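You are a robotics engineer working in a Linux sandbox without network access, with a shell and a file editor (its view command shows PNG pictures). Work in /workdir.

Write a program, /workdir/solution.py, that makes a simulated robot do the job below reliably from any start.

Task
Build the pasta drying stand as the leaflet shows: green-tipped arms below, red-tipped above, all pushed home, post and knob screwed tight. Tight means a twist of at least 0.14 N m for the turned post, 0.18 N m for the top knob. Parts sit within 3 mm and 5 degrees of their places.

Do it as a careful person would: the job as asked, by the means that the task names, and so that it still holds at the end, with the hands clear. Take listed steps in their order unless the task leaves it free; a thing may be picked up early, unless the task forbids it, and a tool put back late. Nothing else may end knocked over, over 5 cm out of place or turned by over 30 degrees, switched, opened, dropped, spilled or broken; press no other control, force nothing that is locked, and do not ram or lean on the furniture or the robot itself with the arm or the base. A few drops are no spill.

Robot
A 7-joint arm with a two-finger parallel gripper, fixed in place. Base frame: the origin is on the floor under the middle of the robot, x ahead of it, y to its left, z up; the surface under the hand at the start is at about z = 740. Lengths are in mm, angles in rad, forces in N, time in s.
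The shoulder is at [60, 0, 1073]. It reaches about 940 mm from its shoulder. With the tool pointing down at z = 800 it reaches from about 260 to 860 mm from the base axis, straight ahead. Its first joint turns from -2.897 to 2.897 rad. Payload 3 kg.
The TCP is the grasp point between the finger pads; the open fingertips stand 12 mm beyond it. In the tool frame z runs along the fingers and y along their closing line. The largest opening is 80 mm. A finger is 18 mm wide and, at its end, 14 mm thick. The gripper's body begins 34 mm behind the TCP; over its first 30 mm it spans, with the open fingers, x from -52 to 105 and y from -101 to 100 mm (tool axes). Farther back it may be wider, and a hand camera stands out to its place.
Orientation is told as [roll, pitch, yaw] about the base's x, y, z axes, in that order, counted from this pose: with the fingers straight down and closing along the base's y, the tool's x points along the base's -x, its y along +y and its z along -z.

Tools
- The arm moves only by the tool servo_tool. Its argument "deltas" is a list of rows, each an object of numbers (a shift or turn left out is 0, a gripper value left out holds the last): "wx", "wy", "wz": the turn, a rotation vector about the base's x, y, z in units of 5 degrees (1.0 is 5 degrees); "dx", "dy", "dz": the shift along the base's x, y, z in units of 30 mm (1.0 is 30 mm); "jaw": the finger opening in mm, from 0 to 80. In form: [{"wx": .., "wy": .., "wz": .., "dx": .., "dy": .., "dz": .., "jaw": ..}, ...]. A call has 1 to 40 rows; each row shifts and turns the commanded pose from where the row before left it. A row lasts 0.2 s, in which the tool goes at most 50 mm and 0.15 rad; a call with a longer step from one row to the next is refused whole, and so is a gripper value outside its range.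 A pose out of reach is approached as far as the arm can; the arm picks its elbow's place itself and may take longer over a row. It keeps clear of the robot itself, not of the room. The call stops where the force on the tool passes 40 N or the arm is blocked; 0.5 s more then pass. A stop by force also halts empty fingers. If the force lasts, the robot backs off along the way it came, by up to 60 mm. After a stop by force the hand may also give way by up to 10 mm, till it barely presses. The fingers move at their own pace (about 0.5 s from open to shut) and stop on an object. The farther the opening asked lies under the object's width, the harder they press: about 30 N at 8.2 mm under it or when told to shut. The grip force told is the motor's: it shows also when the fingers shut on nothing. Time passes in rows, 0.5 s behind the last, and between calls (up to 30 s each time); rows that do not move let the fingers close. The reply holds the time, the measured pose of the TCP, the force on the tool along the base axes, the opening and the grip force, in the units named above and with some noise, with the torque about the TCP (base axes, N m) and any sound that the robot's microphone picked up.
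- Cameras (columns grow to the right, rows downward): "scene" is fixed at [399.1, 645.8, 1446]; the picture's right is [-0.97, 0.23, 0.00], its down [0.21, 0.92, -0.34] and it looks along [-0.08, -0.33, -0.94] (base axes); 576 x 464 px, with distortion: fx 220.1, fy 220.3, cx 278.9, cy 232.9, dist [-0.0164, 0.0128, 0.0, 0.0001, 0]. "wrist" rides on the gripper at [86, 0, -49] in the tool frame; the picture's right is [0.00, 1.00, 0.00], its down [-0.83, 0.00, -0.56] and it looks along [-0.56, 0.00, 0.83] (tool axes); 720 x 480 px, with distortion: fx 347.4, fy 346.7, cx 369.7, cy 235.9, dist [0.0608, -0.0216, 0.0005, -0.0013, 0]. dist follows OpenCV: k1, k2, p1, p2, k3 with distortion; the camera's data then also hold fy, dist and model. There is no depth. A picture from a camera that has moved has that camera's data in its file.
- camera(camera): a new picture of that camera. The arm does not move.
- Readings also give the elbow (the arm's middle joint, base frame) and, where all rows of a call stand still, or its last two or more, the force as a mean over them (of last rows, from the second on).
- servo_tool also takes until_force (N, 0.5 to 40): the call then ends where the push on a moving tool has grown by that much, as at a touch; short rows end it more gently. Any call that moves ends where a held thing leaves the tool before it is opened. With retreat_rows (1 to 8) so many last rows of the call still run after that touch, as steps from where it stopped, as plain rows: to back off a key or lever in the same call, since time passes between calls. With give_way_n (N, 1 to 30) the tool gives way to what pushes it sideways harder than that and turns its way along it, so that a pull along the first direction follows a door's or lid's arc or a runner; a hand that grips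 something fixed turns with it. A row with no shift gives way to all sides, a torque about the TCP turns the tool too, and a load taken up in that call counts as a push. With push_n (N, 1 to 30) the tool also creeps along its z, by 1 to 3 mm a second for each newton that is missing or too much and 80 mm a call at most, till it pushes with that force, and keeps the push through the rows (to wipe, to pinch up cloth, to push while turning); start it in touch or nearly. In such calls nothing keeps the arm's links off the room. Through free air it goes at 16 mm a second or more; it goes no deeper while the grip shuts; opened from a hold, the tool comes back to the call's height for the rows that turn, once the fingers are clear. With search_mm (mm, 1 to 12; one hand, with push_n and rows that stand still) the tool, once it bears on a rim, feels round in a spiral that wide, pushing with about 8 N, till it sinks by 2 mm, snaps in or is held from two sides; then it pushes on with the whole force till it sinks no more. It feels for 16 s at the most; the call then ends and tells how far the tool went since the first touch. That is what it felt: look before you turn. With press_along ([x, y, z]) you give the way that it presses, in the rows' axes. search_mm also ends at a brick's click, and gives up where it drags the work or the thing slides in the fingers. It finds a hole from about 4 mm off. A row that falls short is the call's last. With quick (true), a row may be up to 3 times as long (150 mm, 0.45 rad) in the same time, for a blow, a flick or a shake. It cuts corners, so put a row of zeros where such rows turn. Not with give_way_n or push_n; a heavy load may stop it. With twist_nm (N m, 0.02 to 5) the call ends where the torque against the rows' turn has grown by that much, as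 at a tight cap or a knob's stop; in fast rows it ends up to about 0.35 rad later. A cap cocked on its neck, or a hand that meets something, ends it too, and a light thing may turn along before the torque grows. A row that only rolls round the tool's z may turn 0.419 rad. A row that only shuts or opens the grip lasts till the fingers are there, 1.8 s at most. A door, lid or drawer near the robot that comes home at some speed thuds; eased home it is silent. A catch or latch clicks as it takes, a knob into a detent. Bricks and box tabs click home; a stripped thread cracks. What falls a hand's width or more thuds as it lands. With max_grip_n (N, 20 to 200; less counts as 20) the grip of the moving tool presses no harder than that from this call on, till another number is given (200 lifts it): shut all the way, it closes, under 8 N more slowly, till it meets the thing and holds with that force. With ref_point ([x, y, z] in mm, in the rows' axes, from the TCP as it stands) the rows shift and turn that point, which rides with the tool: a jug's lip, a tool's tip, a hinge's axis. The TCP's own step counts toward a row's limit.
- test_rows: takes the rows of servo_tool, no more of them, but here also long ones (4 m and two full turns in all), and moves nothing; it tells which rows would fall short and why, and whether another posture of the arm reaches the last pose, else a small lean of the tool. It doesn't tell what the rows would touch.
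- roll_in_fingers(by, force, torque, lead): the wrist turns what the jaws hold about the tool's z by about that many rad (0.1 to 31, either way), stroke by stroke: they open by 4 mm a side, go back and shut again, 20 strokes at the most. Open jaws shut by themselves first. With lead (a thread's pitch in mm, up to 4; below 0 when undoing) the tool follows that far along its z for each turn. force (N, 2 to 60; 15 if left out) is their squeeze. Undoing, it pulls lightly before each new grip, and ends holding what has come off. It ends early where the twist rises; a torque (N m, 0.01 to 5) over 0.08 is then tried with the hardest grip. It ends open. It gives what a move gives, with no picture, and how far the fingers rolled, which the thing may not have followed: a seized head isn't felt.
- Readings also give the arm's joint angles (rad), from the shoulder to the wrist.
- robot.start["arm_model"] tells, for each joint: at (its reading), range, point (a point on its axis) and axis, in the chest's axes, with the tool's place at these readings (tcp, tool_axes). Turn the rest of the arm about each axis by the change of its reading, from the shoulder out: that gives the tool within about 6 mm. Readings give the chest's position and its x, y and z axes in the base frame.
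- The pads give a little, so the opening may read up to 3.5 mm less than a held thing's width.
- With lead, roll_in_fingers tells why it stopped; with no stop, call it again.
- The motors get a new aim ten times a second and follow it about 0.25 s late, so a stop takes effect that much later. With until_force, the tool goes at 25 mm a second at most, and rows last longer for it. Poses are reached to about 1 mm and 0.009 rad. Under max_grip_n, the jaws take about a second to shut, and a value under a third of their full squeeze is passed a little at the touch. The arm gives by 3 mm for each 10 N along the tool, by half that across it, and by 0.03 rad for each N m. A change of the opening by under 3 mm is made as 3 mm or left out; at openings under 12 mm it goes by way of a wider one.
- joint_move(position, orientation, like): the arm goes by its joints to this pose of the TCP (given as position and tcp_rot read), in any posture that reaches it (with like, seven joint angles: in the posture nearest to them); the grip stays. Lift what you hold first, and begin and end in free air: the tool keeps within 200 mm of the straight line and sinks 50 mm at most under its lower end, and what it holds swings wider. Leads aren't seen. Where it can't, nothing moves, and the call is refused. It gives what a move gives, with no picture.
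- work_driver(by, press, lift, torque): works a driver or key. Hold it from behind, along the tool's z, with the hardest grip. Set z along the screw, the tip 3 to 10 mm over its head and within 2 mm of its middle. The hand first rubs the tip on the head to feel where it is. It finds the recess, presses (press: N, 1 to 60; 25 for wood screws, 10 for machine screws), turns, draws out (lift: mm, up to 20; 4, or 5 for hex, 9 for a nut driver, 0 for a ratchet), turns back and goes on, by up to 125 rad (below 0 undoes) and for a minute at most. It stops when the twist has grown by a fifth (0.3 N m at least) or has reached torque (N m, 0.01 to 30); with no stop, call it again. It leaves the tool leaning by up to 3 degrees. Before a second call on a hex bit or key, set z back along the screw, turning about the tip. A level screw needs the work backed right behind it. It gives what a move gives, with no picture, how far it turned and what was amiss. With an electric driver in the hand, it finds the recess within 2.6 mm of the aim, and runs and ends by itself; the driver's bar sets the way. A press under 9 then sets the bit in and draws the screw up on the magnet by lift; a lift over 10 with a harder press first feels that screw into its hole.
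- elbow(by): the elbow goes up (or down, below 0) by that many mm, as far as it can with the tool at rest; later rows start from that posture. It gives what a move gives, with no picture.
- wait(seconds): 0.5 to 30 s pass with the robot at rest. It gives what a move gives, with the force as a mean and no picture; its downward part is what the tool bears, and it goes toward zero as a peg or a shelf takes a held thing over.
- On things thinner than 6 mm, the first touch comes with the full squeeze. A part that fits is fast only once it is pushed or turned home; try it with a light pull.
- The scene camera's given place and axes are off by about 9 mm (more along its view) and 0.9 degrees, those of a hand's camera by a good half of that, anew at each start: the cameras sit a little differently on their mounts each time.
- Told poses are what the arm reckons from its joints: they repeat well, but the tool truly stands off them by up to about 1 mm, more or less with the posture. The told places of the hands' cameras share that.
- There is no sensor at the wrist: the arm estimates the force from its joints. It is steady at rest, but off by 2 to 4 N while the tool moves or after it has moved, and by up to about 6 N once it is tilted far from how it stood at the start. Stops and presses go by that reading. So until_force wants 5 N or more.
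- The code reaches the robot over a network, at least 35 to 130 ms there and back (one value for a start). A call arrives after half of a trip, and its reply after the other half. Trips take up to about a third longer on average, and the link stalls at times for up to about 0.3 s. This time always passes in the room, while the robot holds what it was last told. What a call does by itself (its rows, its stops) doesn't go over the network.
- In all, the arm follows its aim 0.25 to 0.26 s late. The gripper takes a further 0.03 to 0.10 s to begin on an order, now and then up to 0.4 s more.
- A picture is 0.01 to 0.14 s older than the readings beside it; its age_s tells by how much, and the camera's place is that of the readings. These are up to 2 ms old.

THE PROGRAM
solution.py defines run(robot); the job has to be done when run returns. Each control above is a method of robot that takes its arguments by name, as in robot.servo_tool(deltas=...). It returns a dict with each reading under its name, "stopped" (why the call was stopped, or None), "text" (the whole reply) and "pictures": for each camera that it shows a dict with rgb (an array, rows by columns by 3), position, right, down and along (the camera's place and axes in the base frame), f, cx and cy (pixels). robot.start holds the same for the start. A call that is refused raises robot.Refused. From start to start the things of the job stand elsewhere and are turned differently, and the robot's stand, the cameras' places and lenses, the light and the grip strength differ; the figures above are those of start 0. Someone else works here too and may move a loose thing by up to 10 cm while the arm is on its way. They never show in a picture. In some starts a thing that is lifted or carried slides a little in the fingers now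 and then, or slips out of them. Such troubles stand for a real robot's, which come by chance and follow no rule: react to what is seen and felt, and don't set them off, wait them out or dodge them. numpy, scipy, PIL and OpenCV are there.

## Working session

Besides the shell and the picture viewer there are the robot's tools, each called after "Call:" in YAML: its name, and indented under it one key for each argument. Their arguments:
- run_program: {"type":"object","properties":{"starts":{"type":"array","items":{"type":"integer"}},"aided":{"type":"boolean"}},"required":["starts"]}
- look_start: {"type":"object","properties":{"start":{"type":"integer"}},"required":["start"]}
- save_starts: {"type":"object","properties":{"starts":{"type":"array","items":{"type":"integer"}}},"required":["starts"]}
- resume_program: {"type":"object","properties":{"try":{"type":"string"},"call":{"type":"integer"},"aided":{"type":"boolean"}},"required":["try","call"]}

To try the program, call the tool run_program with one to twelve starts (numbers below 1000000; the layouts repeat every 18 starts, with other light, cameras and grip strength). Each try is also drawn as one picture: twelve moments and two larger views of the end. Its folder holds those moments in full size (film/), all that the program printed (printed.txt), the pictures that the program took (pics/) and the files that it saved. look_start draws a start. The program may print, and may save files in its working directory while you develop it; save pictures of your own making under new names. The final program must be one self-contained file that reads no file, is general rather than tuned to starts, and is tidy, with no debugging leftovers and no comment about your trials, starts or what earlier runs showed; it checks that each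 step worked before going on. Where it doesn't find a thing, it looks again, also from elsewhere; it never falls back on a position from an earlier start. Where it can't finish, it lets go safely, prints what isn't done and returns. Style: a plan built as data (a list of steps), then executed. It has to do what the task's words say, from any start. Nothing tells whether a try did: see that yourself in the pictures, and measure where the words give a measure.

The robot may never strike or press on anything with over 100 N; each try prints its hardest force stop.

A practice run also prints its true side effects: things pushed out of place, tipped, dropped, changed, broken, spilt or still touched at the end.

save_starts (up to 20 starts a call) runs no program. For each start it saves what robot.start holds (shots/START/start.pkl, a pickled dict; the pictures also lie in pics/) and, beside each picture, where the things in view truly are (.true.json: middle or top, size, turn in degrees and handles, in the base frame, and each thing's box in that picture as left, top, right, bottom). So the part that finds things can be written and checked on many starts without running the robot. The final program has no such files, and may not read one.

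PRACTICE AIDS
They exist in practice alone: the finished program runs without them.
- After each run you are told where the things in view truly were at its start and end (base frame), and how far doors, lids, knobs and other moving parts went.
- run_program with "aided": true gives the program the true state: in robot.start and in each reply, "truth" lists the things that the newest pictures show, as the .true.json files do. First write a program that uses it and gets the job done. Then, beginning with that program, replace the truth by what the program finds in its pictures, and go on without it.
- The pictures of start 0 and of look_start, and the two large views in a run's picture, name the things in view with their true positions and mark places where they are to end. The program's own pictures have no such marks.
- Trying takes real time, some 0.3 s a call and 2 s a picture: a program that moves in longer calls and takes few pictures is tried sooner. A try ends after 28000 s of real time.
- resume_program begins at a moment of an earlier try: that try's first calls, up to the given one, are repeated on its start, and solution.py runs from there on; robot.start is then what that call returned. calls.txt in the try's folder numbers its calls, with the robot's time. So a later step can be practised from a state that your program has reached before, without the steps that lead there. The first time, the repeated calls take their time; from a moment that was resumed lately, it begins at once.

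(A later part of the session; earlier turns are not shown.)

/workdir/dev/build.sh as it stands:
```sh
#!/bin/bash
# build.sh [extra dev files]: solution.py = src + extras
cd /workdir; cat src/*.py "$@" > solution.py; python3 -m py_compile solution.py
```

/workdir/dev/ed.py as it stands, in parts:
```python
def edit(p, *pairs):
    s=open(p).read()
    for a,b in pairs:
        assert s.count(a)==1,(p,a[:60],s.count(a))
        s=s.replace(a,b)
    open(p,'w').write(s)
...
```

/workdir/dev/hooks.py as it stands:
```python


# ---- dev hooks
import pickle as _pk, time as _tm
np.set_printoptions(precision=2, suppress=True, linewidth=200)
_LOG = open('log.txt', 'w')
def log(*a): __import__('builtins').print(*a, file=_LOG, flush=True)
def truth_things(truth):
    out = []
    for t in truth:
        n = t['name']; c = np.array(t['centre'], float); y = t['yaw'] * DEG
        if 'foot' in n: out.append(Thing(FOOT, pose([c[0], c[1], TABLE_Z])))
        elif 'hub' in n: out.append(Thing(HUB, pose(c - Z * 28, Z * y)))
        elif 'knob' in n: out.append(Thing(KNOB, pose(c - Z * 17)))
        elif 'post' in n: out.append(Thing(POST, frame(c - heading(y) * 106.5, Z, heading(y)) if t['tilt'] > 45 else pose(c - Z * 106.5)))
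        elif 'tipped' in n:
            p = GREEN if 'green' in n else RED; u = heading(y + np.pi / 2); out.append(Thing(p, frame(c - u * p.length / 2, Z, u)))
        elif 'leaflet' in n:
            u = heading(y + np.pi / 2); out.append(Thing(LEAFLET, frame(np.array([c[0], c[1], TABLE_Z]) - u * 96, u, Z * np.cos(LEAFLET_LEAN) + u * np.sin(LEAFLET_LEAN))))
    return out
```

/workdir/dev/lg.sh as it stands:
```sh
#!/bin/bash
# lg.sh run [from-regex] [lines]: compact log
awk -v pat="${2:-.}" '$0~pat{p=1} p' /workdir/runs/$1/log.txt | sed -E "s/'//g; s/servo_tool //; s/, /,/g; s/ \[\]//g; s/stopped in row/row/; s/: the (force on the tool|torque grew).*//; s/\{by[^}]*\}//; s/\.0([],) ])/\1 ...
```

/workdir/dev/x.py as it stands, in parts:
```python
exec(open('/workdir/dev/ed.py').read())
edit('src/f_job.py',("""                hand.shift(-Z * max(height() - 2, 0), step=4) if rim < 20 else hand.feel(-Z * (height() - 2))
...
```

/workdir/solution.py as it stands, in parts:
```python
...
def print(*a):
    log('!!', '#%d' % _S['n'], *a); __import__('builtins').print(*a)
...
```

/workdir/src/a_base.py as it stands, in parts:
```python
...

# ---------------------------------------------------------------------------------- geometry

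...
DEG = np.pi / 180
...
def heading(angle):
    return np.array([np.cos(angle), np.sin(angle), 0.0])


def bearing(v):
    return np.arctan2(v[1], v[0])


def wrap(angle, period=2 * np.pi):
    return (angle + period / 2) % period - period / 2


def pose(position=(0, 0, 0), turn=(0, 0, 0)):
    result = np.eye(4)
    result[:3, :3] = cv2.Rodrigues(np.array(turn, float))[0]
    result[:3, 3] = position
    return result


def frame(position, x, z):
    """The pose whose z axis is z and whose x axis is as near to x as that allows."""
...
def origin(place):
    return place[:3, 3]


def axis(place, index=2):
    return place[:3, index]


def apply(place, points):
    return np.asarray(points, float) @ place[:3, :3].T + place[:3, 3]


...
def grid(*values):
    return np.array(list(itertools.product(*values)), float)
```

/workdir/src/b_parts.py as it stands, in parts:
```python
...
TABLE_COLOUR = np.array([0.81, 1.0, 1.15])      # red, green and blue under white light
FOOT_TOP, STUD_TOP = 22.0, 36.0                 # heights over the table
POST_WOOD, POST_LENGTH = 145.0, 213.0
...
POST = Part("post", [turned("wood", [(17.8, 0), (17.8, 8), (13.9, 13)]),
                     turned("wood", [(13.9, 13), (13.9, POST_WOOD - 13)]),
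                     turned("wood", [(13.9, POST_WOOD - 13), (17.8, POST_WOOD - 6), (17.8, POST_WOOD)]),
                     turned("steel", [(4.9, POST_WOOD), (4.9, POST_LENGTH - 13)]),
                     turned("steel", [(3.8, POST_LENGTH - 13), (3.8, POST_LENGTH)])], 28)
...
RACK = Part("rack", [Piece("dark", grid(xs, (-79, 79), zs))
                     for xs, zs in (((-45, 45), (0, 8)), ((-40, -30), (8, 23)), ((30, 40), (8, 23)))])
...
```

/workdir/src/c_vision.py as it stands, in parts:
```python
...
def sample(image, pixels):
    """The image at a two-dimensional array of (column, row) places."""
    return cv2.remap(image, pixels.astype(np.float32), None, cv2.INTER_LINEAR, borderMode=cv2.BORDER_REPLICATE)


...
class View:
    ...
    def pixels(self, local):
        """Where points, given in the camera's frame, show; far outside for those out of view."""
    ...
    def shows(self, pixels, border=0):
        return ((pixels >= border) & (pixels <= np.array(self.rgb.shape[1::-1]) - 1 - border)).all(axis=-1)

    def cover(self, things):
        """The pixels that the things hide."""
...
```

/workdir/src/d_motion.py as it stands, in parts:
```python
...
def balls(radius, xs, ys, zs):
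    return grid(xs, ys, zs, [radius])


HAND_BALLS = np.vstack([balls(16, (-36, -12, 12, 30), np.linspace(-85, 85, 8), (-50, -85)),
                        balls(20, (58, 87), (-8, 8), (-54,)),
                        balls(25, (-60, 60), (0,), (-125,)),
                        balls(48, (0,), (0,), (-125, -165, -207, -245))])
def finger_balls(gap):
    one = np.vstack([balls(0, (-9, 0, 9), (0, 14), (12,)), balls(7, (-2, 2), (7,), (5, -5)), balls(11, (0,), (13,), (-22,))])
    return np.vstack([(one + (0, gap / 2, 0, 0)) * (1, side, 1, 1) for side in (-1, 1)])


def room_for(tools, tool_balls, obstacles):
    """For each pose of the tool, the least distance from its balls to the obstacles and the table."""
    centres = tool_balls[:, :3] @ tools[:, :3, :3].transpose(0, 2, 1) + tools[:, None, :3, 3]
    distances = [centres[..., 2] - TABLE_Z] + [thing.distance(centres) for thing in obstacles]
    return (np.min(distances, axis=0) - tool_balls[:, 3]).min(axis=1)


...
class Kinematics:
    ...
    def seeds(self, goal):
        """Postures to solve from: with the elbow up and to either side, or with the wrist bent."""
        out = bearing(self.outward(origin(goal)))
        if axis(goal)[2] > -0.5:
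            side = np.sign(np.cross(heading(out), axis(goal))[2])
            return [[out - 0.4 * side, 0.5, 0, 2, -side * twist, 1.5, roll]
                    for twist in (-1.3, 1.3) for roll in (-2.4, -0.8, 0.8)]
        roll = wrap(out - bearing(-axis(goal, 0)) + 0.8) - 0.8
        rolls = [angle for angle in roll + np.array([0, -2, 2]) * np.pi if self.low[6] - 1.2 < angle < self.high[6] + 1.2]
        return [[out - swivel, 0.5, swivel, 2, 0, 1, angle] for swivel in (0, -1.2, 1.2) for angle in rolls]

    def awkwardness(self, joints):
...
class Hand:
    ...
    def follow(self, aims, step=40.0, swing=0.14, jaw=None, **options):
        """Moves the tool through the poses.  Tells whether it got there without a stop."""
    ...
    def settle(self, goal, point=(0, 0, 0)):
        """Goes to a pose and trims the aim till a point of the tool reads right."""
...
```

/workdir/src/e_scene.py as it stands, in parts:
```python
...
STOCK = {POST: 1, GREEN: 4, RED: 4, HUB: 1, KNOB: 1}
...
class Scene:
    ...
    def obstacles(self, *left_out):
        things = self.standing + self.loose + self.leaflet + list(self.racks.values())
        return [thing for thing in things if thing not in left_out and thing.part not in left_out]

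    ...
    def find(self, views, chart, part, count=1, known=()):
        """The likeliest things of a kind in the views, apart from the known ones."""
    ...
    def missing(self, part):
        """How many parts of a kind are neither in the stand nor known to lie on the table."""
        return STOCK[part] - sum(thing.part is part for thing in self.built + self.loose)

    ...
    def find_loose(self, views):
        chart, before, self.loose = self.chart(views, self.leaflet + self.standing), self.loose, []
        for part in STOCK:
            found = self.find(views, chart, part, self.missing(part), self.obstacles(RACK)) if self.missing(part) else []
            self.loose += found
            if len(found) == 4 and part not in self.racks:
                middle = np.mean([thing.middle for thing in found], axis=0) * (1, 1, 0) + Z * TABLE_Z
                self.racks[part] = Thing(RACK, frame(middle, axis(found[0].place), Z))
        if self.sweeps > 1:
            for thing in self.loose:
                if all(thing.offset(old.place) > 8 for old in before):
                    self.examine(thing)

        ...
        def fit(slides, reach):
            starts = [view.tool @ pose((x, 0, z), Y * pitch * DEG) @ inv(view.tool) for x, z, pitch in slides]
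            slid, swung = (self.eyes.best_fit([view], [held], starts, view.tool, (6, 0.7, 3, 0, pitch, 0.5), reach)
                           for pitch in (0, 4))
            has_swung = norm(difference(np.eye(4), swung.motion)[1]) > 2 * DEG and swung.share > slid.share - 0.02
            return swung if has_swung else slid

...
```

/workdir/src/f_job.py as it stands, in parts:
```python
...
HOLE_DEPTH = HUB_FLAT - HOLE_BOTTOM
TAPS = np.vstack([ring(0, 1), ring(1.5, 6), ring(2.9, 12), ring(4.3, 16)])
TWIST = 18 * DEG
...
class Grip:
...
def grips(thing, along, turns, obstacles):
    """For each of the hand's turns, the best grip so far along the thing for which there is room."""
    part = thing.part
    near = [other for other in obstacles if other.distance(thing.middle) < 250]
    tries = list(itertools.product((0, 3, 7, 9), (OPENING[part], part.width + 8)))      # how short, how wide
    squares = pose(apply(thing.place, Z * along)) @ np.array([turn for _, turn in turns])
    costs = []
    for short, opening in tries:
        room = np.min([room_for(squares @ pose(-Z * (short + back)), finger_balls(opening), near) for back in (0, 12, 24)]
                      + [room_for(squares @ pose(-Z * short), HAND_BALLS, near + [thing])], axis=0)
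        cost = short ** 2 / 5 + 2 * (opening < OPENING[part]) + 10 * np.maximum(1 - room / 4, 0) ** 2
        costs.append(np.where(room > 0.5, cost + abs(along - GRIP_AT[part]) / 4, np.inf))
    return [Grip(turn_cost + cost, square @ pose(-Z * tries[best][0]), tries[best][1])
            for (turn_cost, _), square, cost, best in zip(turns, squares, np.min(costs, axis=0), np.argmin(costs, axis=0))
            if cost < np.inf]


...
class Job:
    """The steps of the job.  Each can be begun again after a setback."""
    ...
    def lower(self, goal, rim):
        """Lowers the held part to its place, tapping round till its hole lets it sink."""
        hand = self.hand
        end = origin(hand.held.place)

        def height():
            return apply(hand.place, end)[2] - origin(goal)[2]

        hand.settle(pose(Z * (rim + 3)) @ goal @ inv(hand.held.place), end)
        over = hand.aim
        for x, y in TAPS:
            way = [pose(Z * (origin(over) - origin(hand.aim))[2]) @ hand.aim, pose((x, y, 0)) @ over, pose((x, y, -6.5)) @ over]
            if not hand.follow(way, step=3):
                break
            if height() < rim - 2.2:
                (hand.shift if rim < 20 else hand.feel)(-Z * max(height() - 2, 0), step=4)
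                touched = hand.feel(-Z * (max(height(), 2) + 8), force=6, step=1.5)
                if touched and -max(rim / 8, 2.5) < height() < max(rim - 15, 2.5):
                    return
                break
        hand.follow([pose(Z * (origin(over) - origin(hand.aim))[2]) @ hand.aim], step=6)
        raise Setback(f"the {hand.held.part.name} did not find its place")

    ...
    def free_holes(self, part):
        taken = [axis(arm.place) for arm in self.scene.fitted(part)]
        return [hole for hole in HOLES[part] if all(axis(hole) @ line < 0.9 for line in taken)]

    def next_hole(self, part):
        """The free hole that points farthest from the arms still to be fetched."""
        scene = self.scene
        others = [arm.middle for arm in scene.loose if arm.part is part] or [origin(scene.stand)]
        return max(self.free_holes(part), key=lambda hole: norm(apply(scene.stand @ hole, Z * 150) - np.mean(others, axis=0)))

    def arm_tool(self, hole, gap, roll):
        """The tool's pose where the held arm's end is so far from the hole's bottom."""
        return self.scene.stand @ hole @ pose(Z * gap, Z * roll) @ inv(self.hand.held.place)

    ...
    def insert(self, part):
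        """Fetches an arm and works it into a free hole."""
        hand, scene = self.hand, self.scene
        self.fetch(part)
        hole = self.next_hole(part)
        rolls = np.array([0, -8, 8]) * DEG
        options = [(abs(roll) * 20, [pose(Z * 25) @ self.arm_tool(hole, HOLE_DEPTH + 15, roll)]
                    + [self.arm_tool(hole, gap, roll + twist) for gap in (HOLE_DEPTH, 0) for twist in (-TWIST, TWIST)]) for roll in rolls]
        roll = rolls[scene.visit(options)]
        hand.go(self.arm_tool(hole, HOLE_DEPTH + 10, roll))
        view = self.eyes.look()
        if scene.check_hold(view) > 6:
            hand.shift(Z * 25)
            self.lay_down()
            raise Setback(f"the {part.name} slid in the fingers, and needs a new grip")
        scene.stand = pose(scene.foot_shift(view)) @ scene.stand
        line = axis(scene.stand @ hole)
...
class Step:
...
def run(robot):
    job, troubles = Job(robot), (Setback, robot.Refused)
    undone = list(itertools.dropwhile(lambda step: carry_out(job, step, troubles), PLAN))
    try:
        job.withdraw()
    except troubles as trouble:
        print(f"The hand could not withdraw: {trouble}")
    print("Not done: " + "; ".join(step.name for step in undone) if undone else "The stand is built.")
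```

```bash
cd /workdir && dev/build.sh && (python3 -m pyflakes solution.py 2>&1 | head; python3 -m pycodestyle --max-line-length=120 solution.py 2>&1 | head -3); awk 'length>120{print FILENAME":"FNR": "$0}' src/*.py; python3 - <<'EOF'
import ast,re,collections
s=open('/workdir/solution.py').read(); t=ast.parse(s)
names=collections.Counter(re.findall(r'[A-Za-z_]\w*',s))
print('once:',[n for n in {x.name for x in ast.walk(t) if isinstance(x,(ast.FunctionDef,ast.ClassDef))}|{x.id for x in ast.walk(t) if isinstance(x,ast.Name)}|{x.attr for x in ast.walk(t) if isinstance(x,ast.Attribute) and isinstance(x.ctx,ast.Store)}|{a.arg for x in ast.walk(t) if isinstance(x,ast.arguments) for a in x.args} if names[n]==1])
for f in ast.walk(t):
    if isinstance(f,ast.FunctionDef):
        st={x.id for x in ast.walk(f) if isinstance(x,ast.Name) and isinstance(x.ctx,ast.Store)}|{a.arg for a in f.args.args}
        ld={x.id for x in ast.walk(f) if isinstance(x,ast.Name) and isinstance(x.ctx,ast.Load)}
        if st-ld-{'_','self'}: print(f.name,st-ld-{'_','self'})
L=s.split('\n')
for i,l in enumerate(L):
    if l.startswith('# ---'): print(i,len(l),[x=='' for x in L[i-3:i]],l[-30:])
EOF
```

```text
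python3.13: No module named pyflakes
python3.13: No module named pycodestyle
src/c_vision.py:143:         best = np.argmax(cue * (np.abs(ticks) <= spans) * (1 - 0.4 * (ticks / spans) ** 2), axis=1).clip(1, len(ticks) - 2)
src/c_vision.py:145:         offsets = ticks[best] + 0.5 * np.clip((after - before) / np.maximum(2 * (2 * peak - before - after), 1e-6), -0.5, 0.5)
src/c_vision.py:247:                     pull = np.column_stack([((view.pixels(local + step / 100) - view.pixels(local)) * normals).sum(axis=1) * 100
src/c_vision.py:279:             weight = view.shows(pixels) * (1 - sample(view.cover([*view.hand_things, *hiders]), pixels)) * steepness ** 12
src/c_vision.py:305:                 share = sample(self.maps[material], seeds[:, None] + points @ pose(turn=Z * turn)[:2, :2].T / self.CELL).mean(axis=1)
src/d_motion.py:18:     one = np.vstack([balls(0, (-9, 0, 9), (0, 14), (12,)), balls(7, (-2, 2), (7,), (5, -5)), balls(11, (0,), (13,), (-22,))])
src/d_motion.py:98:         rolls = [angle for angle in roll + np.array([0, -2, 2]) * np.pi if self.low[6] - 1.2 < angle < self.high[6] + 1.2]
src/e_scene.py:130:             found = self.find(views, chart, part, self.missing(part), self.obstacles(RACK)) if self.missing(part) else []
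src/e_scene.py:155:             fit = eyes.fit(views, self.standing, self.stand, (20, 20, 0, 0, 0, 0), reach, mount_spread=(6, 6, 6, 0.8, 0.8, 0.8))
src/f_job.py:45:         room = np.min([room_for(squares @ pose(-Z * (short + back)), finger_balls(opening), near) for back in (0, 12, 24)]
src/f_job.py:50:             for (turn_cost, _), square, cost, best in zip(turns, squares, np.min(costs, axis=0), np.argmin(costs, axis=0))
src/f_job.py:213:             way = [pose(Z * (origin(over) - origin(hand.aim))[2]) @ hand.aim, pose((x, y, 0)) @ over, pose((x, y, -6.5)) @ over]
src/f_job.py:274:         ways = [frame(point, Z, heading(a)) if part is POST else frame(point, heading(a), -Z) for a in np.arange(0, 360, 10) * DEG]
src/f_job.py:326:         return max(self.free_holes(part), key=lambda hole: norm(apply(scene.stand @ hole, Z * 150) - np.mean(others, axis=0)))
src/f_job.py:360:                     + [self.arm_tool(hole, gap, roll + twist) for gap in (HOLE_DEPTH, 0) for twist in (-TWIST, TWIST)]) for roll in rolls]
src/f_job.py:479:     *[Step(f"push {part.name} {count} home", Job.add_arms, (part, count)) for part in (GREEN, RED) for count in (1, 2, 3, 4)],
once: ['staticmethod', 'STUD_TOP', 'object', 'Exception', 'reversed', 'sorted']
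26 93 [False, True, True] --------------------- geometry
96 93 [False, True, True] ------------------------ parts
214 94 [False, True, True] ----------------------- vision
568 94 [False, False, True] ----- kinematics and clearance
695 95 [False, True, True] --------------------- the hand
884 97 [False, False, True] --------- what is on the table
1142 95 [False, False, True] ---------------------- the job
1601 95 [False, True, True] --------------------- the plan
```

```bash
cd /workdir && cat > /tmp/e5.py <<'EOF'
exec(open('dev/ed.py').read())
edit('src/a_base.py', ("# ---------------------------------------------------------------------------------- geometry",)*2) if 0 else None
edit('src/b_parts.py', ("FOOT_TOP, STUD_TOP = 22.0, 36.0                 # heights over the table", "FOOT_TOP = 22.0                                 # over the table"))
edit('src/c_vision.py',
("""        best = np.argmax(cue * (np.abs(ticks) <= spans) * (1 - 0.4 * (ticks / spans) ** 2), axis=1).clip(1, len(ticks) - 2)
""","""        nearness = (np.abs(ticks) <= spans) * (1 - 0.4 * (ticks / spans) ** 2)
        best = np.argmax(cue * nearness, axis=1).clip(1, len(ticks) - 2)
"""),
("""        offsets = ticks[best] + 0.5 * np.clip((after - before) / np.maximum(2 * (2 * peak - before - after), 1e-6), -0.5, 0.5)
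""","""        bend = np.maximum(2 * (2 * peak - before - after), 1e-6)
        offsets = ticks[best] + 0.5 * np.clip((after - before) / bend, -0.5, 0.5)
"""),
("""                    pull = np.column_stack([((view.pixels(local + step / 100) - view.pixels(local)) * normals).sum(axis=1) * 100
                                            for step in np.eye(3)])
""","""                    moves = [(view.pixels(local + step / 100) - view.pixels(local)) * 100 for step in np.eye(3)]
                    pull = np.column_stack([(move * normals).sum(axis=1) for move in moves])
"""),
("""            weight = view.shows(pixels) * (1 - sample(view.cover([*view.hand_things, *hiders]), pixels)) * steepness ** 12
""","""            hidden = sample(view.cover([*view.hand_things, *hiders]), pixels)
            weight = view.shows(pixels) * (1 - hidden) * steepness ** 12
"""),
("""                share = sample(self.maps[material], seeds[:, None] + points @ pose(turn=Z * turn)[:2, :2].T / self.CELL).mean(axis=1)
""","""                cells = seeds[:, None] + points @ pose(turn=Z * turn)[:2, :2].T / self.CELL
                share = sample(self.maps[material], cells).mean(axis=1)
"""))
edit('src/d_motion.py',
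("""    one = np.vstack([balls(0, (-9, 0, 9), (0, 14), (12,)), balls(7, (-2, 2), (7,), (5, -5)), balls(11, (0,), (13,), (-22,))])
""","""    one = np.vstack([balls(0, (-9, 0, 9), (0, 14), (12,)),
                     balls(7, (-2, 2), (7,), (5, -5)),
                     balls(11, (0,), (13,), (-22,))])
"""),
("""        roll = wrap(out - bearing(-axis(goal, 0)) + 0.8) - 0.8
        rolls = [angle for angle in roll + np.array([0, -2, 2]) * np.pi if self.low[6] - 1.2 < angle < self.high[6] + 1.2]
        return [[out - swivel, 0.5, swivel, 2, 0, 1, angle] for swivel in (0, -1.2, 1.2) for angle in rolls]
""","""        rolls = wrap(out - bearing(-axis(goal, 0)) + 0.8) - 0.8 + np.array([0, -2, 2]) * np.pi
        return [[out - swivel, 0.5, swivel, 2, 0, 1, roll] for swivel in (0, -1.2, 1.2)
                for roll in rolls if self.low[6] - 1.2 < roll < self.high[6] + 1.2]
"""))
edit('src/e_scene.py',
("""        for part in STOCK:
            found = self.find(views, chart, part, self.missing(part), self.obstacles(RACK)) if self.missing(part) else []
""","""        for part in filter(self.missing, STOCK):
            found = self.find(views, chart, part, self.missing(part), self.obstacles(RACK))
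"""),
("""            fit = eyes.fit(views, self.standing, self.stand, (20, 20, 0, 0, 0, 0), reach, mount_spread=(6, 6, 6, 0.8, 0.8, 0.8))
""","""            fit = eyes.fit(views, self.standing, self.stand, (20, 20, 0, 0, 0, 0), reach,
                           mount_spread=(6, 6, 6, 0.8, 0.8, 0.8))
"""))
edit('src/f_job.py',
("""        room = np.min([room_for(squares @ pose(-Z * (short + back)), finger_balls(opening), near) for back in (0, 12, 24)]
                      + [room_for(squares @ pose(-Z * short), HAND_BALLS, near + [thing])], axis=0)
""","""        tools = squares @ pose(-Z * short)
        room = np.min([room_for(tools @ pose(-Z * back), finger_balls(opening), near) for back in (0, 12, 24)]
                      + [room_for(tools, HAND_BALLS, near + [thing])], axis=0)
"""),
("""    return [Grip(turn_cost + cost, square @ pose(-Z * tries[best][0]), tries[best][1])
            for (turn_cost, _), square, cost, best in zip(turns, squares, np.min(costs, axis=0), np.argmin(costs, axis=0))
            if cost < np.inf]
""","""    choices = zip(turns, squares, np.min(costs, axis=0), np.argmin(costs, axis=0))
    return [Grip(turn_cost + cost, square @ pose(-Z * tries[best][0]), tries[best][1])
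            for (turn_cost, _), square, cost, best in choices if cost < np.inf]
"""),
("""        hand.settle(pose(Z * (rim + 3)) @ goal @ inv(hand.held.place), end)
        over = hand.aim
        for x, y in TAPS:
            way = [pose(Z * (origin(over) - origin(hand.aim))[2]) @ hand.aim, pose((x, y, 0)) @ over, pose((x, y, -6.5)) @ over]
            if not hand.follow(way, step=3):
""","""        def lifted():
            return pose(Z * (origin(over) - origin(hand.aim))[2]) @ hand.aim

        hand.settle(pose(Z * (rim + 3)) @ goal @ inv(hand.held.place), end)
        over = hand.aim
        for x, y in TAPS:
            if not hand.follow([lifted(), pose((x, y, 0)) @ over, pose((x, y, -6.5)) @ over], step=3):
"""),
("""        hand.follow([pose(Z * (origin(over) - origin(hand.aim))[2]) @ hand.aim], step=6)
""","""        hand.follow([lifted()], step=6)
"""),
("""        ways = [frame(point, Z, heading(a)) if part is POST else frame(point, heading(a), -Z) for a in np.arange(0, 360, 10) * DEG]
""","""        ways = [frame(point, Z, heading(a)) if part is POST else frame(point, heading(a), -Z)
                for a in np.arange(0, 360, 10) * DEG]
"""),
("""        others = [arm.middle for arm in scene.loose if arm.part is part] or [origin(scene.stand)]
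        return max(self.free_holes(part), key=lambda hole: norm(apply(scene.stand @ hole, Z * 150) - np.mean(others, axis=0)))
""","""        others = np.mean([arm.middle for arm in scene.loose if arm.part is part] or [origin(scene.stand)], axis=0)
        return max(self.free_holes(part), key=lambda hole: norm(apply(scene.stand @ hole, Z * 150) - others))
"""),
("""        options = [(abs(roll) * 20, [pose(Z * 25) @ self.arm_tool(hole, HOLE_DEPTH + 15, roll)]
                    + [self.arm_tool(hole, gap, roll + twist) for gap in (HOLE_DEPTH, 0) for twist in (-TWIST, TWIST)]) for roll in rolls]
""","""        strokes = grid((HOLE_DEPTH, 0), (-TWIST, TWIST))
        options = [(abs(roll) * 20, [pose(Z * 25) @ self.arm_tool(hole, HOLE_DEPTH + 15, roll)]
                    + [self.arm_tool(hole, gap, roll + twist) for gap, twist in strokes]) for roll in rolls]
"""),
("""    *[Step(f"push {part.name} {count} home", Job.add_arms, (part, count)) for part in (GREEN, RED) for count in (1, 2, 3, 4)],
""","""    *[Step(f"push {part.name} {count} home", Job.add_arms, (part, count))
      for part in (GREEN, RED) for count in (1, 2, 3, 4)],
"""),
("""    job, troubles = Job(robot), (Setback, robot.Refused)
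""","""    job = Job(robot)
    troubles = Setback, robot.Refused, ValueError, IndexError, cv2.error    # the last three: an unusable picture
"""))
import glob,re
for f in sorted(glob.glob('src/*.py')):
    s=open(f).read()
    s=re.sub(r'^# -+ (.*)$',lambda m:'# '+'-'*(95-len(m[1]))+' '+m[1],s,flags=re.M)
    open(f,'w').write(s.rstrip('\n')+('\n' if 'f_job' in f else '\n\n\n'))
EOF
python3 /tmp/e5.py; dev/build.sh; awk 'length>120{print FILENAME":"FNR": "$0}' src/*.py; wc -l solution.py; grep -n -i "truth\|open(\|pickle\|start [0-9]\|trial\|run [0-9]" solution.py; timeout 100 python3 dev/dry.py 0 3 8
```

```text
1667 solution.py
814:        trials = [(index, seed) for index, (_, run) in enumerate(options) for seed in kinematics.seeds(run[-1])]
815:        indices, joints = np.array([index for index, _ in trials]), np.array([seed for _, seed in trials])
816:        strain, apart = np.zeros(len(trials)), np.full(len(trials), np.inf)
3 11s moved 0 
8 11s moved 0 
```

```bash
cd /workdir && sed -i 's/trials/candidates/g' src/d_motion.py && awk 'length>120{print FILENAME":"FNR": "$0}' src/*.py; cat dev/drop.py; grep -h "held thing left" runs/03[4569]*/log.txt runs/040*/log.txt | sed -E "s/'//g; s/F \[.*gap/gap/" | cut -c1-110
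```

```text
# ---- dev: deliberate drops
_pick = Job.pick; _dropped = set(); _R = {}
def _pick_drop(self, things, kind):
    _pick(self, things, kind)
    hand = self.hand; part = hand.held.part
    rng = _R.setdefault('r', np.random.default_rng(int(abs(hand.robot.start['joint angles'][0]) * 1e6) + DROP_SEED + int(_tm.time()) % 1000))
    key = (part.name, len(self.scene.built))
    if key not in _dropped and kind is working_grips:
        _dropped.add(key)
        if rng.random() < DROP_P.get(part, 0):
            h = rng.uniform(0, 260); top = hand.raised(hand.joints, origin(hand.place)[2] + h)[0]
            hand.go(top); hand.held = None
            hand.follow([pose(rng.normal(0, 4, 3)) @ hand.aim @ pose(turn=rng.normal(0, 0.06, 3))], jaw=part.width + 6, swing=0.05)
            hand.set_jaw(80); hand.robot.wait(seconds=1)
            log('   DROP', part.name, 'from', _f(origin(hand.place), 0))
            raise Setback('dropped on purpose')
Job.pick = _pick_drop
DROP_SEED = 1
DROP_P = {POST: 0.8, HUB: 0.9, KNOB: 0.9, GREEN: 0.4, RED: 0.5}
     #50 servo_tool {} p [247.0, 651.1, 823.7] gap 0.0 [] stopped in row 2: the held thing left th []
     #184 servo_tool {} p [371.2, 397.4, 843.6] gap 6.5 [] stopped in row 2: the held thing left th []
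     #827 joint_move {} p [119.6, 625.0, 1049.6] gap 0.0 [] the held thing left the tool; the comman [heard: t
     #32 servo_tool {} p [177.7, 669.1, 990.4] gap 0.0 [] stopped in row 5: the held thing left th [heard: thu
     #410 servo_tool {} p [581.8, -58.9, 1050.1] gap 0.0 [] stopped in row 6: the held thing left th [heard: t
     #398 servo_tool {} p [191.6, 599.0, 958.3] gap 0.0 [] stopped in row 8: the held thing left th [heard: th
     #242 servo_tool {} p [391.5, 329.3, 1093.9] gap 0.0 [] stopped in row 7: the held thing left th [heard: t
     #170 servo_tool {} p [282.5, 600.0, 1051.1] gap 0.0 [] stopped in row 6: the held thing left th [heard: t
     #552 joint_move {} p [573.6, 244.1, 1058.1] gap 0.0 [] the held thing left the tool; the comman [heard: t
     #525 joint_move {} p [521.6, 253.9, 1016.8] gap 0.0 [] the held thing left the tool; the comman [heard: t
     #259 servo_tool {} p [141.3, 659.0, 1050.6] gap 0.0 [] stopped in row 6: the held thing left th [heard: t
```

```bash
cd /workdir && sed -e 's/^DROP_P = .*/DROP_P = {GREEN: 1, RED: 1}/' -e 's/rng.uniform(0, 260)/rng.uniform(60, 220)/' dev/drop.py > dev/drop_arms.py && dev/build.sh dev/hooks.py dev/trace.py dev/drop_arms.py
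```

```text
(no output)
```

Call:
run_program:
  starts: [199,203,206,211]
  aided: true

```text
start 199: the program ran to its end; ended at 1650 s after 875 calls; force stops 0; side effects: pasta short on the floor; picture: runs/041_start199/film.png
truly, at the start (base frame, mm): marble foot middle [242.0, 568.0, 758.0], turned 49.0 degrees; arm hub middle [383.0, 446.0, 768.0], turned 24.0 degrees; long green-tipped arm middle [121.0, 819.0, 764.0], turned -45.0 degrees; long green-tipped arm middle [151.0, 789.0, 764.0], turned -45.0 degrees; long green-tipped arm middle [181.0, 759.0, 764.0], turned -45.0 degrees; long green-tipped arm middle [211.0, 730.0, 764.0], turned -45.0 degrees; short red-tipped arm middle [588.0, 352.0, 764.0], turned -45.0 degrees; short red-tipped arm middle [618.0, 323.0, 764.0], turned -45.0 degrees; short red-tipped arm middle [648.0, 293.0, 764.0], turned -45.0 degrees; short red-tipped arm middle [677.0, 263.0, 764.0], turned -45.0 degrees; turned post middle [437.0, 691.0, 758.0], turned -60.0 degrees; top knob middle [412.0, 315.0, 757.0], turned -142.0 degrees
truly, at the end (base frame, mm): marble foot middle [243.0, 539.0, 758.0], turned 46.0 degrees; arm hub middle [243.0, 539.0, 935.0], turned 56.0 degrees; long green-tipped arm middle [166.0, 591.0, 919.0], turned -94.0 degrees; long green-tipped arm middle [295.0, 616.0, 921.0], turned -34.0 degrees; long green-tipped arm middle [191.0, 463.0, 921.0], turned 146.0 degrees; long green-tipped arm middle [319.0, 487.0, 920.0], turned -125.0 degrees; short red-tipped arm middle [172.0, 526.0, 943.0], turned 9.0 degrees; short red-tipped arm middle [229.0, 611.0, 943.0], turned 16.0 degrees; short red-tipped arm middle [257.0, 468.0, 943.0], turned -169.0 degrees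; turned post middle [243.0, 539.0, 869.0], turned 147.0 degrees; top knob middle [243.0, 539.0, 980.0], turned -132.0 degrees
Setback in 'push green-tipped arm 1 home': dropped on purpose
Setback in 'push green-tipped arm 2 home': dropped on purpose
Setback in 'push green-tipped arm 3 home': dropped on purpose
Setback in 'push green-tipped arm 4 home': dropped on purpose
Setback in 'push green-tipped arm 4 home': the green-tipped arm slipped out of the fingers
Setback in 'push red-tipped arm 1 home': dropped on purpose
Setback in 'push red-tipped arm 2 home': dropped on purpose
Setback in 'push red-tipped arm 3 home': dropped on purpose
Setback in 'push red-tipped arm 4 home': no red-tipped arm is to be seen
Setback in 'push red-tipped arm 4 home': no red-tipped arm is to be seen
Setback in 'push red-tipped arm 4 home': no red-tipped arm is to be seen
Setback in 'push red-tipped arm 4 home': no red-tipped arm is to be seen
Setback in 'push red-tipped arm 4 home': no red-tipped arm is to be seen
Setback in 'push red-tipped arm 4 home': no red-tipped arm is to be seen
Setback in 'push red-tipped arm 4 home': no red-tipped arm is to be seen
Setback in 'push red-tipped arm 4 home': no red-tipped arm is to be seen
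Setback in 'push red-tipped arm 4 home': no red-tipped arm is to be seen
Not done: push red-tipped arm 4 home; check that the post and the knob are still tight; check that all the arms are still home

start 203: the program ran to its end; ended at 1673 s after 917 calls; force stops 0; side effects: none; picture: runs/041_start203/film.png
truly, at the start (base frame, mm): marble foot middle [238.0, 551.0, 758.0], turned 163.0 degrees; arm hub middle [272.0, 339.0, 768.0], turned 73.0 degrees; long green-tipped arm middle [-20.0, 819.0, 764.0], turned -45.0 degrees; long green-tipped arm middle [10.0, 789.0, 764.0], turned -45.0 degrees; long green-tipped arm middle [40.0, 759.0, 764.0], turned -45.0 degrees; long green-tipped arm middle [69.0, 730.0, 764.0], turned -45.0 degrees; short red-tipped arm middle [447.0, 352.0, 764.0], turned -45.0 degrees; short red-tipped arm middle [477.0, 322.0, 764.0], turned -45.0 degrees; short red-tipped arm middle [506.0, 293.0, 764.0], turned -45.0 degrees; short red-tipped arm middle [536.0, 263.0, 764.0], turned -45.0 degrees; turned post middle [120.0, 663.0, 758.0], turned 27.0 degrees; top knob middle [438.0, 553.0, 757.0], turned -134.0 degrees
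truly, at the end (base frame, mm): marble foot middle [236.0, 552.0, 758.0], turned 162.0 degrees; arm hub middle [237.0, 552.0, 935.0], turned 102.0 degrees; long green-tipped arm middle [146.0, 532.0, 921.0], turned 103.0 degrees; long green-tipped arm middle [217.0, 642.0, 921.0], turned 11.0 degrees; long green-tipped arm middle [258.0, 460.0, 920.0], turned -167.0 degrees; long green-tipped arm middle [327.0, 572.0, 921.0], turned -77.0 degrees; short red-tipped arm middle [175.0, 591.0, 943.0], turned -123.0 degrees; short red-tipped arm middle [275.0, 613.0, 943.0], turned -34.0 degrees; short red-tipped arm middle [197.0, 491.0, 943.0], turned -33.0 degrees; short red-tipped arm middle [298.0, 512.0, 943.0], turned 55.0 degrees; turned post middle [236.0, 552.0, 869.0], turned 158.0 degrees; top knob middle [236.0, 552.0, 980.0], turned -148.0 degrees
Setback in 'push green-tipped arm 1 home': dropped on purpose
Setback in 'push green-tipped arm 2 home': dropped on purpose
Setback in 'push green-tipped arm 2 home': there is no room for the hand
Setback in 'push green-tipped arm 3 home': dropped on purpose
Setback in 'push green-tipped arm 4 home': dropped on purpose
Setback in 'push red-tipped arm 1 home': dropped on purpose
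Setback in 'push red-tipped arm 2 home': dropped on purpose
Setback in 'push red-tipped arm 3 home': dropped on purpose
Setback in 'push red-tipped arm 4 home': dropped on purpose
Setback in 'push red-tipped arm 4 home': the arm missed its hole
The stand is built.

start 206: the program ran to its end; ended at 2084 s after 1131 calls; force stops 0; side effects: none; picture: runs/041_start206/film.png
truly, at the start (base frame, mm): marble foot middle [450.0, 328.0, 758.0], turned 142.0 degrees; arm hub middle [591.0, 153.0, 768.0], turned -8.0 degrees; long green-tipped arm middle [565.0, 643.0, 764.0], turned -90.0 degrees; long green-tipped arm middle [565.0, 601.0, 764.0], turned -90.0 degrees; long green-tipped arm middle [565.0, 559.0, 764.0], turned -90.0 degrees; long green-tipped arm middle [565.0, 517.0, 764.0], turned -90.0 degrees; short red-tipped arm middle [565.0, -17.0, 764.0], turned -90.0 degrees; short red-tipped arm middle [565.0, -59.0, 764.0], turned -90.0 degrees; short red-tipped arm middle [565.0, -101.0, 764.0], turned -90.0 degrees; short red-tipped arm middle [565.0, -143.0, 764.0], turned -90.0 degrees; turned post middle [653.0, 463.0, 758.0], turned 179.0 degrees; top knob middle [665.0, 81.0, 757.0], turned -18.0 degrees
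truly, at the end (base frame, mm): marble foot middle [452.0, 331.0, 758.0], turned 132.0 degrees; arm hub middle [452.0, 331.0, 935.0], turned 16.0 degrees; long green-tipped arm middle [426.0, 420.0, 920.0], turned -163.0 degrees; long green-tipped arm middle [477.0, 242.0, 919.0], turned 14.0 degrees; long green-tipped arm middle [363.0, 305.0, 919.0], turned 106.0 degrees; long green-tipped arm middle [541.0, 355.0, 919.0], turned -71.0 degrees; short red-tipped arm middle [488.0, 395.0, 943.0], turned -25.0 degrees; short red-tipped arm middle [387.0, 365.0, 943.0], turned 64.0 degrees; short red-tipped arm middle [515.0, 295.0, 943.0], turned 61.0 degrees; short red-tipped arm middle [418.0, 267.0, 943.0], turned -28.0 degrees; turned post middle [452.0, 331.0, 869.0], turned 4.0 degrees; top knob middle [452.0, 331.0, 980.0], turned -62.0 degrees
Setback in 'stand the post on the foot's stud': the post slipped out of the fingers
Setback in 'push green-tipped arm 1 home': dropped on purpose
Setback in 'push green-tipped arm 2 home': dropped on purpose
Setback in 'push green-tipped arm 3 home': dropped on purpose
Setback in 'push green-tipped arm 4 home': the hand cannot get at a green-tipped arm
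Setback in 'push green-tipped arm 4 home': the foot or the leaflet is not to be seen
Setback in 'push green-tipped arm 4 home': the foot or the leaflet is not to be seen
Setback in 'push green-tipped arm 4 home': dropped on purpose
Setback in 'push red-tipped arm 1 home': dropped on purpose
Setback in 'push red-tipped arm 2 home': dropped on purpose
Setback in 'push red-tipped arm 3 home': dropped on purpose
Setback in 'push red-tipped arm 3 home': the foot or the leaflet is not to be seen
Setback in 'push red-tipped arm 3 home': the red-tipped arm slid in the fingers, and needs a new grip
Setback in 'push red-tipped arm 3 home': the red-tipped arm slid in the fingers, and needs a new grip
Setback in 'push red-tipped arm 3 home': the foot or the leaflet is not to be seen
Setback in 'push red-tipped arm 3 home': the arm missed its hole
Setback in 'push red-tipped arm 3 home': a red-tipped arm is missing from its hole
Setback in 'push red-tipped arm 3 home': the foot or the leaflet is not to be seen
Setback in 'push red-tipped arm 4 home': dropped on purpose
The stand is built.

start 211: the program ran to its end; ended at 1743 s after 929 calls; force stops 1, the hardest at 103 N; side effects: none; picture: runs/041_start211/film.png
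truly, at the start (base frame, mm): marble foot middle [320.0, 542.0, 758.0], turned -48.0 degrees; arm hub middle [235.0, 315.0, 768.0], turned 150.0 degrees; long green-tipped arm middle [-20.0, 819.0, 764.0], turned -45.0 degrees; long green-tipped arm middle [10.0, 789.0, 764.0], turned -45.0 degrees; long green-tipped arm middle [40.0, 759.0, 764.0], turned -45.0 degrees; long green-tipped arm middle [69.0, 730.0, 764.0], turned -45.0 degrees; short red-tipped arm middle [447.0, 352.0, 764.0], turned -45.0 degrees; short red-tipped arm middle [477.0, 322.0, 764.0], turned -45.0 degrees; short red-tipped arm middle [506.0, 293.0, 764.0], turned -45.0 degrees; short red-tipped arm middle [536.0, 263.0, 764.0], turned -45.0 degrees; turned post middle [140.0, 692.0, 758.0], turned -122.0 degrees; top knob middle [259.0, 677.0, 757.0], turned 106.0 degrees
truly, at the end (base frame, mm): marble foot middle [247.0, 569.0, 758.0], turned -50.0 degrees; arm hub middle [247.0, 569.0, 935.0], turned -174.0 degrees; long green-tipped arm middle [237.0, 661.0, 921.0], turned 7.0 degrees; long green-tipped arm middle [339.0, 580.0, 920.0], turned -83.0 degrees; long green-tipped arm middle [258.0, 476.0, 920.0], turned -173.0 degrees; long green-tipped arm middle [155.0, 559.0, 919.0], turned 97.0 degrees; short red-tipped arm middle [190.0, 613.0, 943.0], turned -122.0 degrees; short red-tipped arm middle [292.0, 627.0, 943.0], turned 140.0 degrees; short red-tipped arm middle [200.0, 513.0, 943.0], turned 137.0 degrees; short red-tipped arm middle [303.0, 522.0, 943.0], turned 44.0 degrees; turned post middle [247.0, 569.0, 869.0], turned -22.0 degrees; top knob middle [247.0, 569.0, 980.0], turned 75.0 degrees; leaflet middle [518.0, 718.0, 873.0], turned -50.0 degrees
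Setback in 'push green-tipped arm 1 home': dropped on purpose
Setback in 'push green-tipped arm 2 home': dropped on purpose
Setback in 'push green-tipped arm 3 home': dropped on purpose
Setback in 'push green-tipped arm 4 home': the hand cannot get at a green-tipped arm
Setback in 'push green-tipped arm 4 home': dropped on purpose
Setback in 'push red-tipped arm 1 home': dropped on purpose
Setback in 'push red-tipped arm 1 home': the red-tipped arm slid in the fingers, and needs a new grip
Setback in 'push red-tipped arm 2 home': dropped on purpose
Setback in 'push red-tipped arm 3 home': dropped on purpose
Setback in 'push red-tipped arm 4 home': dropped on purpose
The stand is built.
```

```bash
cd /workdir; grep -v "sweep\|inspect\|stand [13]\|survey" runs/041_start211/log.txt | grep -B7 -A6 "force on the tool\|passed\|blocked" | grep -v until_force | sed -E "s/'//g; s/, /,/g" | cut -c1-200 | head -40
```

```text
== find the parts #0 t 0.0
   calib {br: 0.94} [-3.8,-1.0,12.6] [-0.2,0.4,-0.2] bal [0.9,1.01,1.09]
== stand the post on the foots stud #21 t 28.1
   hover #22 post [-100.0,-0.0,0.0] lean [0.0,0.0,-1.0] open 55 cost 0
   locate #23 post {wo: 0.99,st: 0.98} moved [-1.1,0.5,0.0] err [-0.5,-0.8,0.0] yaw -0.3 tilt 90.0/90
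   hold #28 {wo: 0.94,st: 0.82} end [-100.2,-0.0,0.2] seen [-100.2,-0.2,1.1] pitch -0.0 err [-1.0,-0.7,-1.1] yaw -89.3 tilt 89.9/90 gap 27.0 32.5
   hold #35 {wo: 0.92,st: 0.98} end [-100.2,-0.0,0.2] seen [-100.1,-0.3,1.1] pitch -0.0 err [-1.5,0.8,1.2] tilt 0.2/0 gap 27.0 33.3
   top post {wo: 0.95,st: 0.83} over seat 4.0 err [-1.0,-1.2,-0.5] tilt 0.0/0
== screw the post down by its pin #52 t 78.8
   foot #54 {br: 0.99} shift [0.4,0.4] err [-0.6,-0.8,0.0] tilt 0.0/0 F [0.9,-0.4,-1.2]
     #60 roll_in_fingers {by: 10,force: 25,torque: 0.12,lead: 1.25} p [319.8,541.2,951.1] F [1.8,-0.8,0.9] T [0.09,0.36,0.13] gap 17.8 [rolled: 10.001]  []
     #61 roll_in_fingers {by: 10,force: 25,torque: 0.12,lead: 1.25} p [320.1,541.0,948.8] F [0.2,-1.5,-0.3] T [0.15,0.25,0.19] gap 17.8 [rolled: 10.001]  []
     #62 roll_in_fingers {by: 10,force: 25,torque: 0.12,lead: 1.25} p [320.0,541.0,948.7] F [0.8,-0.5,-0.7] T [0.06,0.07,0.24] gap 17.0 [rolled: 4.887] the twist at the wrist rose to the torqu []
--
== tighten the post #70 t 219.5
   foot #75 {br: 0.96} shift [3.7,-1.6] err [3.1,-2.3,0.0] tilt 0.0/0 F [3.1,-1.4,-5.8]
   twist #88 0.30
   twist #94 0.36
== slide the hub onto the pin #103 t 261.7
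   hover #104 hub [0.0,0.0,38.0] lean [0.0,0.0,-1.0] open 80 cost 0
   locate #105 hub {da: 0.7} moved [-0.6,0.1,0.0] err [0.1,-0.7,0.0] yaw -44.6 tilt 0.0/0
     #112 servo_tool {max_grip_n: 100} p [235.8,314.4,778.5] F [0.0,0.5,-1.1] T [-0.12,0.2,0.28] gap 58.1 [] stopped in row 1: the force on the tool  []
   hold #119 {da: 0.52} none
   foot #119 {br: 0.87} shift [-0.4,-0.3] err [-0.1,-0.6,0.0] tilt 0.0/0 F [2.5,-1.4,-1.4]
   top hub {da: 0.87} over seat -0.4 err [-0.1,-0.4,0.0] yaw -1.7 tilt 0.0/0
== set the knob on the pin #135 t 311.2
   hover #137 knob [0.0,0.0,20.0] lean [0.0,0.0,-1.0] open 55 cost 0
   locate #138 knob {wo: 0.71} moved [0.9,-0.5,0.0] err [0.9,-1.3,0.0] tilt 0.0/0
   hold #153 {wo: 0.62} end [-0.2,-0.0,20.5] seen [-0.2,0.0,20.5] pitch -0.0 err [1.1,-1.3,-0.0] tilt 0.1/0 gap 31.1 33.0
   foot #153 {br: 0.88} shift [0.1,-0.1] err [0.0,-0.5,0.0] tilt 0.0/0 F [1.4,-1.4,0.6]
   top knob {wo: 0.79} over seat 7.0 err [-0.0,-0.3,0.0] tilt 0.0/0
== screw the knob down #173 t 360.7
   foot #175 {br: 1.0} shift [0.5,0.3] err [0.4,0.0,0.0] tilt 0.0/0 F [2.0,-1.7,0.3]
     #183 roll_in_fingers {by: 10,force: 25,torque: 0.12,lead: 1.25} p [318.8,539.8,989.1] F [0.0,0.5,-1.3] T [-0.01,0.16,0.36] gap 48.3 [rolled: 10.001]  []
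     #184 roll_in_fingers {by: 10,force: 25,torque: 0.12,lead: 1.25} p [319.5,540.1,986.8] F [2.2,-0.4,1.1] T [0.03,0.32,0.23] gap 48.1 [rolled: 10.001]  []
     #185 roll_in_fingers {by: 10,force: 25,torque: 0.12,lead: 1.25} p [319.3,540.2,985.5] F [1.1,-2.2,-0.5] T [0.08,0.07,0.22] gap 48.1 [rolled: 10.001]  []
--
   arm_gap 11.8
   gauge #459 {gr: 0.95,wo: 0.93} gap -0.2 err [0.3,-0.9,-0.7] yaw 0.4 tilt 89.8/89 true gap -0.5 z 922.0 foot -49.0 post-foot 28 knob-post 97 hub -174.0
== push green-tipped arm 4 home #459 t 981.4
```

```bash
cd /workdir && W=180 dev/lg.sh 041_start206 'push red-tipped arm 3' 120 | grep -v "sweep\|inspect\|stand [13]\|survey\|foot #" | cut -c1-170 | head -44
```

```text
== push red 3 home #724 t 1434.0
 hover #726 red-t [-82,0,0] lean [0,0,-1] open 26 cost 0
 locate #727 red-t {re:0.92,wo:0.94} moved [0.7,0.1,0] err [0.3,0.6,0] yaw 0 tilt 90.0/90
 hold #737 {re:0.86,wo:1.0} end [-82.7,-0,0.5] seen [-81.8,-0.4,0.1] pitch -0 err [1,0.8,0.1] yaw 0.1 tilt 89.9/90 gap 10.9 36.8
 #741 {} p [585.8,-101.4,956.4] F [-1.8,1.2,-0.6] T [0.03,-0.18,0.1] gap 17.9  [heard:thud]
 DROP red from [586,-101,956]
!! #743 Setback in push red 3 home:dropped on purpose
!! #750 Setback in push red 3 home:the foot or the leaflet is not to be seen
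 examine #769 red-t {re:0.88,wo:0.98} [578.1,-55.2,766.2] err [-0.9,0.8,0.2] yaw 4.9 tilt 94.5/94
 hover #770 red-t [-112,0,0] lean [-0.08,0.01,-1] open 26 cost 8
 locate #771 red-t {re:0.96,wo:0.94} moved [1.9,0.1,0] err [1,1,0.2] yaw 5.2 tilt 94.5/94
 hold #781 {re:0.72,wo:0.87} end [-111.5,-0,0.1] seen [-111.5,0.1,0.6] pitch 0 err [1.2,0.9,-0.6] yaw 5.3 tilt 94.4/94 gap 10.9 37.3
 hold #788 {re:0.56,wo:0.75} end [-111.5,-0,0.1] seen [-103,-0.2,-30.4] pitch -12 err [7.5,-2.1,16.8] yaw -0.5 tilt 101.9/90 gap 10.9 36.8
 #794 {until_force:8} p [620.8,-62.1,761.6] F [-1.1,-0.3,-0.5] T [0.23,0.01,-0.01] gap 10.9 row 4
 laid #796 [580,-55.1,773]
!! #796 Setback in push red 3 home:the red-tipped arm slid in the fingers,and needs a new grip
 examine #818 red-t {re:0.88,wo:0.98} [573,-55,766.4] err [-1,0,0.4] yaw 4 tilt 94.8/94
 hover #819 red-t [-112,-0,0] lean [-0.08,0.01,-1] open 26 cost 11
 locate #820 red-t {re:0.98,wo:0.92} moved [0.9,0.3,0] err [-0.1,0.3,0.4] yaw 4 tilt 94.8/94
 hold #830 {re:0.61,wo:0.83} end [-111.8,-0,-0.2] seen [-110.2,-0.1,0.2] pitch 0 err [1.6,0.2,-0.2] yaw 4.2 tilt 94.8/94 gap 10.9 37.0
 hold #837 {re:0.59,wo:0.68} end [-111.8,-0,-0.2] seen [-102.6,-0.2,-30.5] pitch -12 err [7.5,-2,17.2] yaw -0.3 tilt 101.9/89 gap 10.9 36.8
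 #843 {until_force:8} p [588.9,-292,754.2] F [-0.6,1.4,-1.3] T [0.02,0.19,-0.01] gap 10.9 row 6
 laid #845 [573.7,-254,766.1]
!! #845 Setback in push red 3 home:the red-tipped arm slid in the fingers,and needs a new grip
!! #853 Setback in push red 3 home:the foot or the leaflet is not to be seen
 examine #872 red-t {re:0.93,wo:0.87} [571,-249.4,746] err [-0,0.6,0] yaw -0.3 tilt 90.0/90
 hover #873 red-t [-82,-0,7] lean [0,0,-1] open 26 cost 15
 locate #874 red-t {re:0.9,wo:0.8} moved [0.6,-0.3,0] err [0.6,0.3,0] yaw -0.2 tilt 90.0/90
 hold #880 {re:0.82,wo:0.78} end [-81.9,-0,6.7] seen [-80.8,-0.3,7] pitch 0 err [0.8,-0.7,-0] yaw -0.1 tilt 90.0/90 gap 10.9 36.7
 hold #887 {re:0.9,wo:0.85} end [-81.9,-0,6.7] seen [-82.4,-0.3,8.1] pitch -0 err [-0.4,0.8,0.2] yaw -2.5 tilt 89.7/88 gap 10.9 36.9
 hold #891 {re:0.9,wo:0.85} end [-81.9,0,6.7] seen [-81.9,-0.3,8.2] pitch 0 err [-0.8,0.7,-0.6] yaw -0.9 tilt 89.7/89 gap 10.9 37.4
 x arm_gap #891 {br:0.89}
!! #894 Setback in push red 3 home:the arm missed its hole
 #899 {until_force:8} p [573.5,-285.9,753.1] F [-1.6,0.1,-1.7] T [0.05,-0.25,0.04] gap 10.9 row 6
 laid #901 [571.1,-269.1,746.4]
 hover #918 red-t [-82,0,7] lean [0,0,-1] open 26 cost 15
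 locate #919 red-t {re:0.94,wo:0.93} moved [1.1,-1.9,0] err [0.7,0.7,0] yaw 0.1 tilt 90.0/90
 hold #926 {re:0.83,wo:0.78} end [-81.2,0,6.4] seen [-80.7,0,6.2] pitch -0 err [0.2,-0.7,0] yaw 0.3 tilt 89.9/90 gap 10.9 37.1
 hold #933 {re:0.9,wo:0.84} end [-81.2,0,6.4] seen [-81.8,-0.1,7.1] pitch 0 err [0.4,0.9,-0.4] yaw 0.3 tilt 89.7/90 gap 10.9 37.0
 hold #941 {re:0.9,wo:0.83} end [-81.2,0,6.4] seen [-81.8,-0.2,7.8] pitch 0 err [-0.8,0.7,-1] yaw -0.9 tilt 89.9/89 gap 10.9 37.6
 arm_gap 15.9
 #944 {max_grip_n:200} p [527.4,293.9,952.1] F [-1.4,0.2,-1.8] T [0.06,-0.03,-0.09] gap 25.8  [heard:thud,thud]
 x gauge #948 {re:0.0}
!! #948 Setback in push red 3 home:a red-tipped arm is missing from its hole
```

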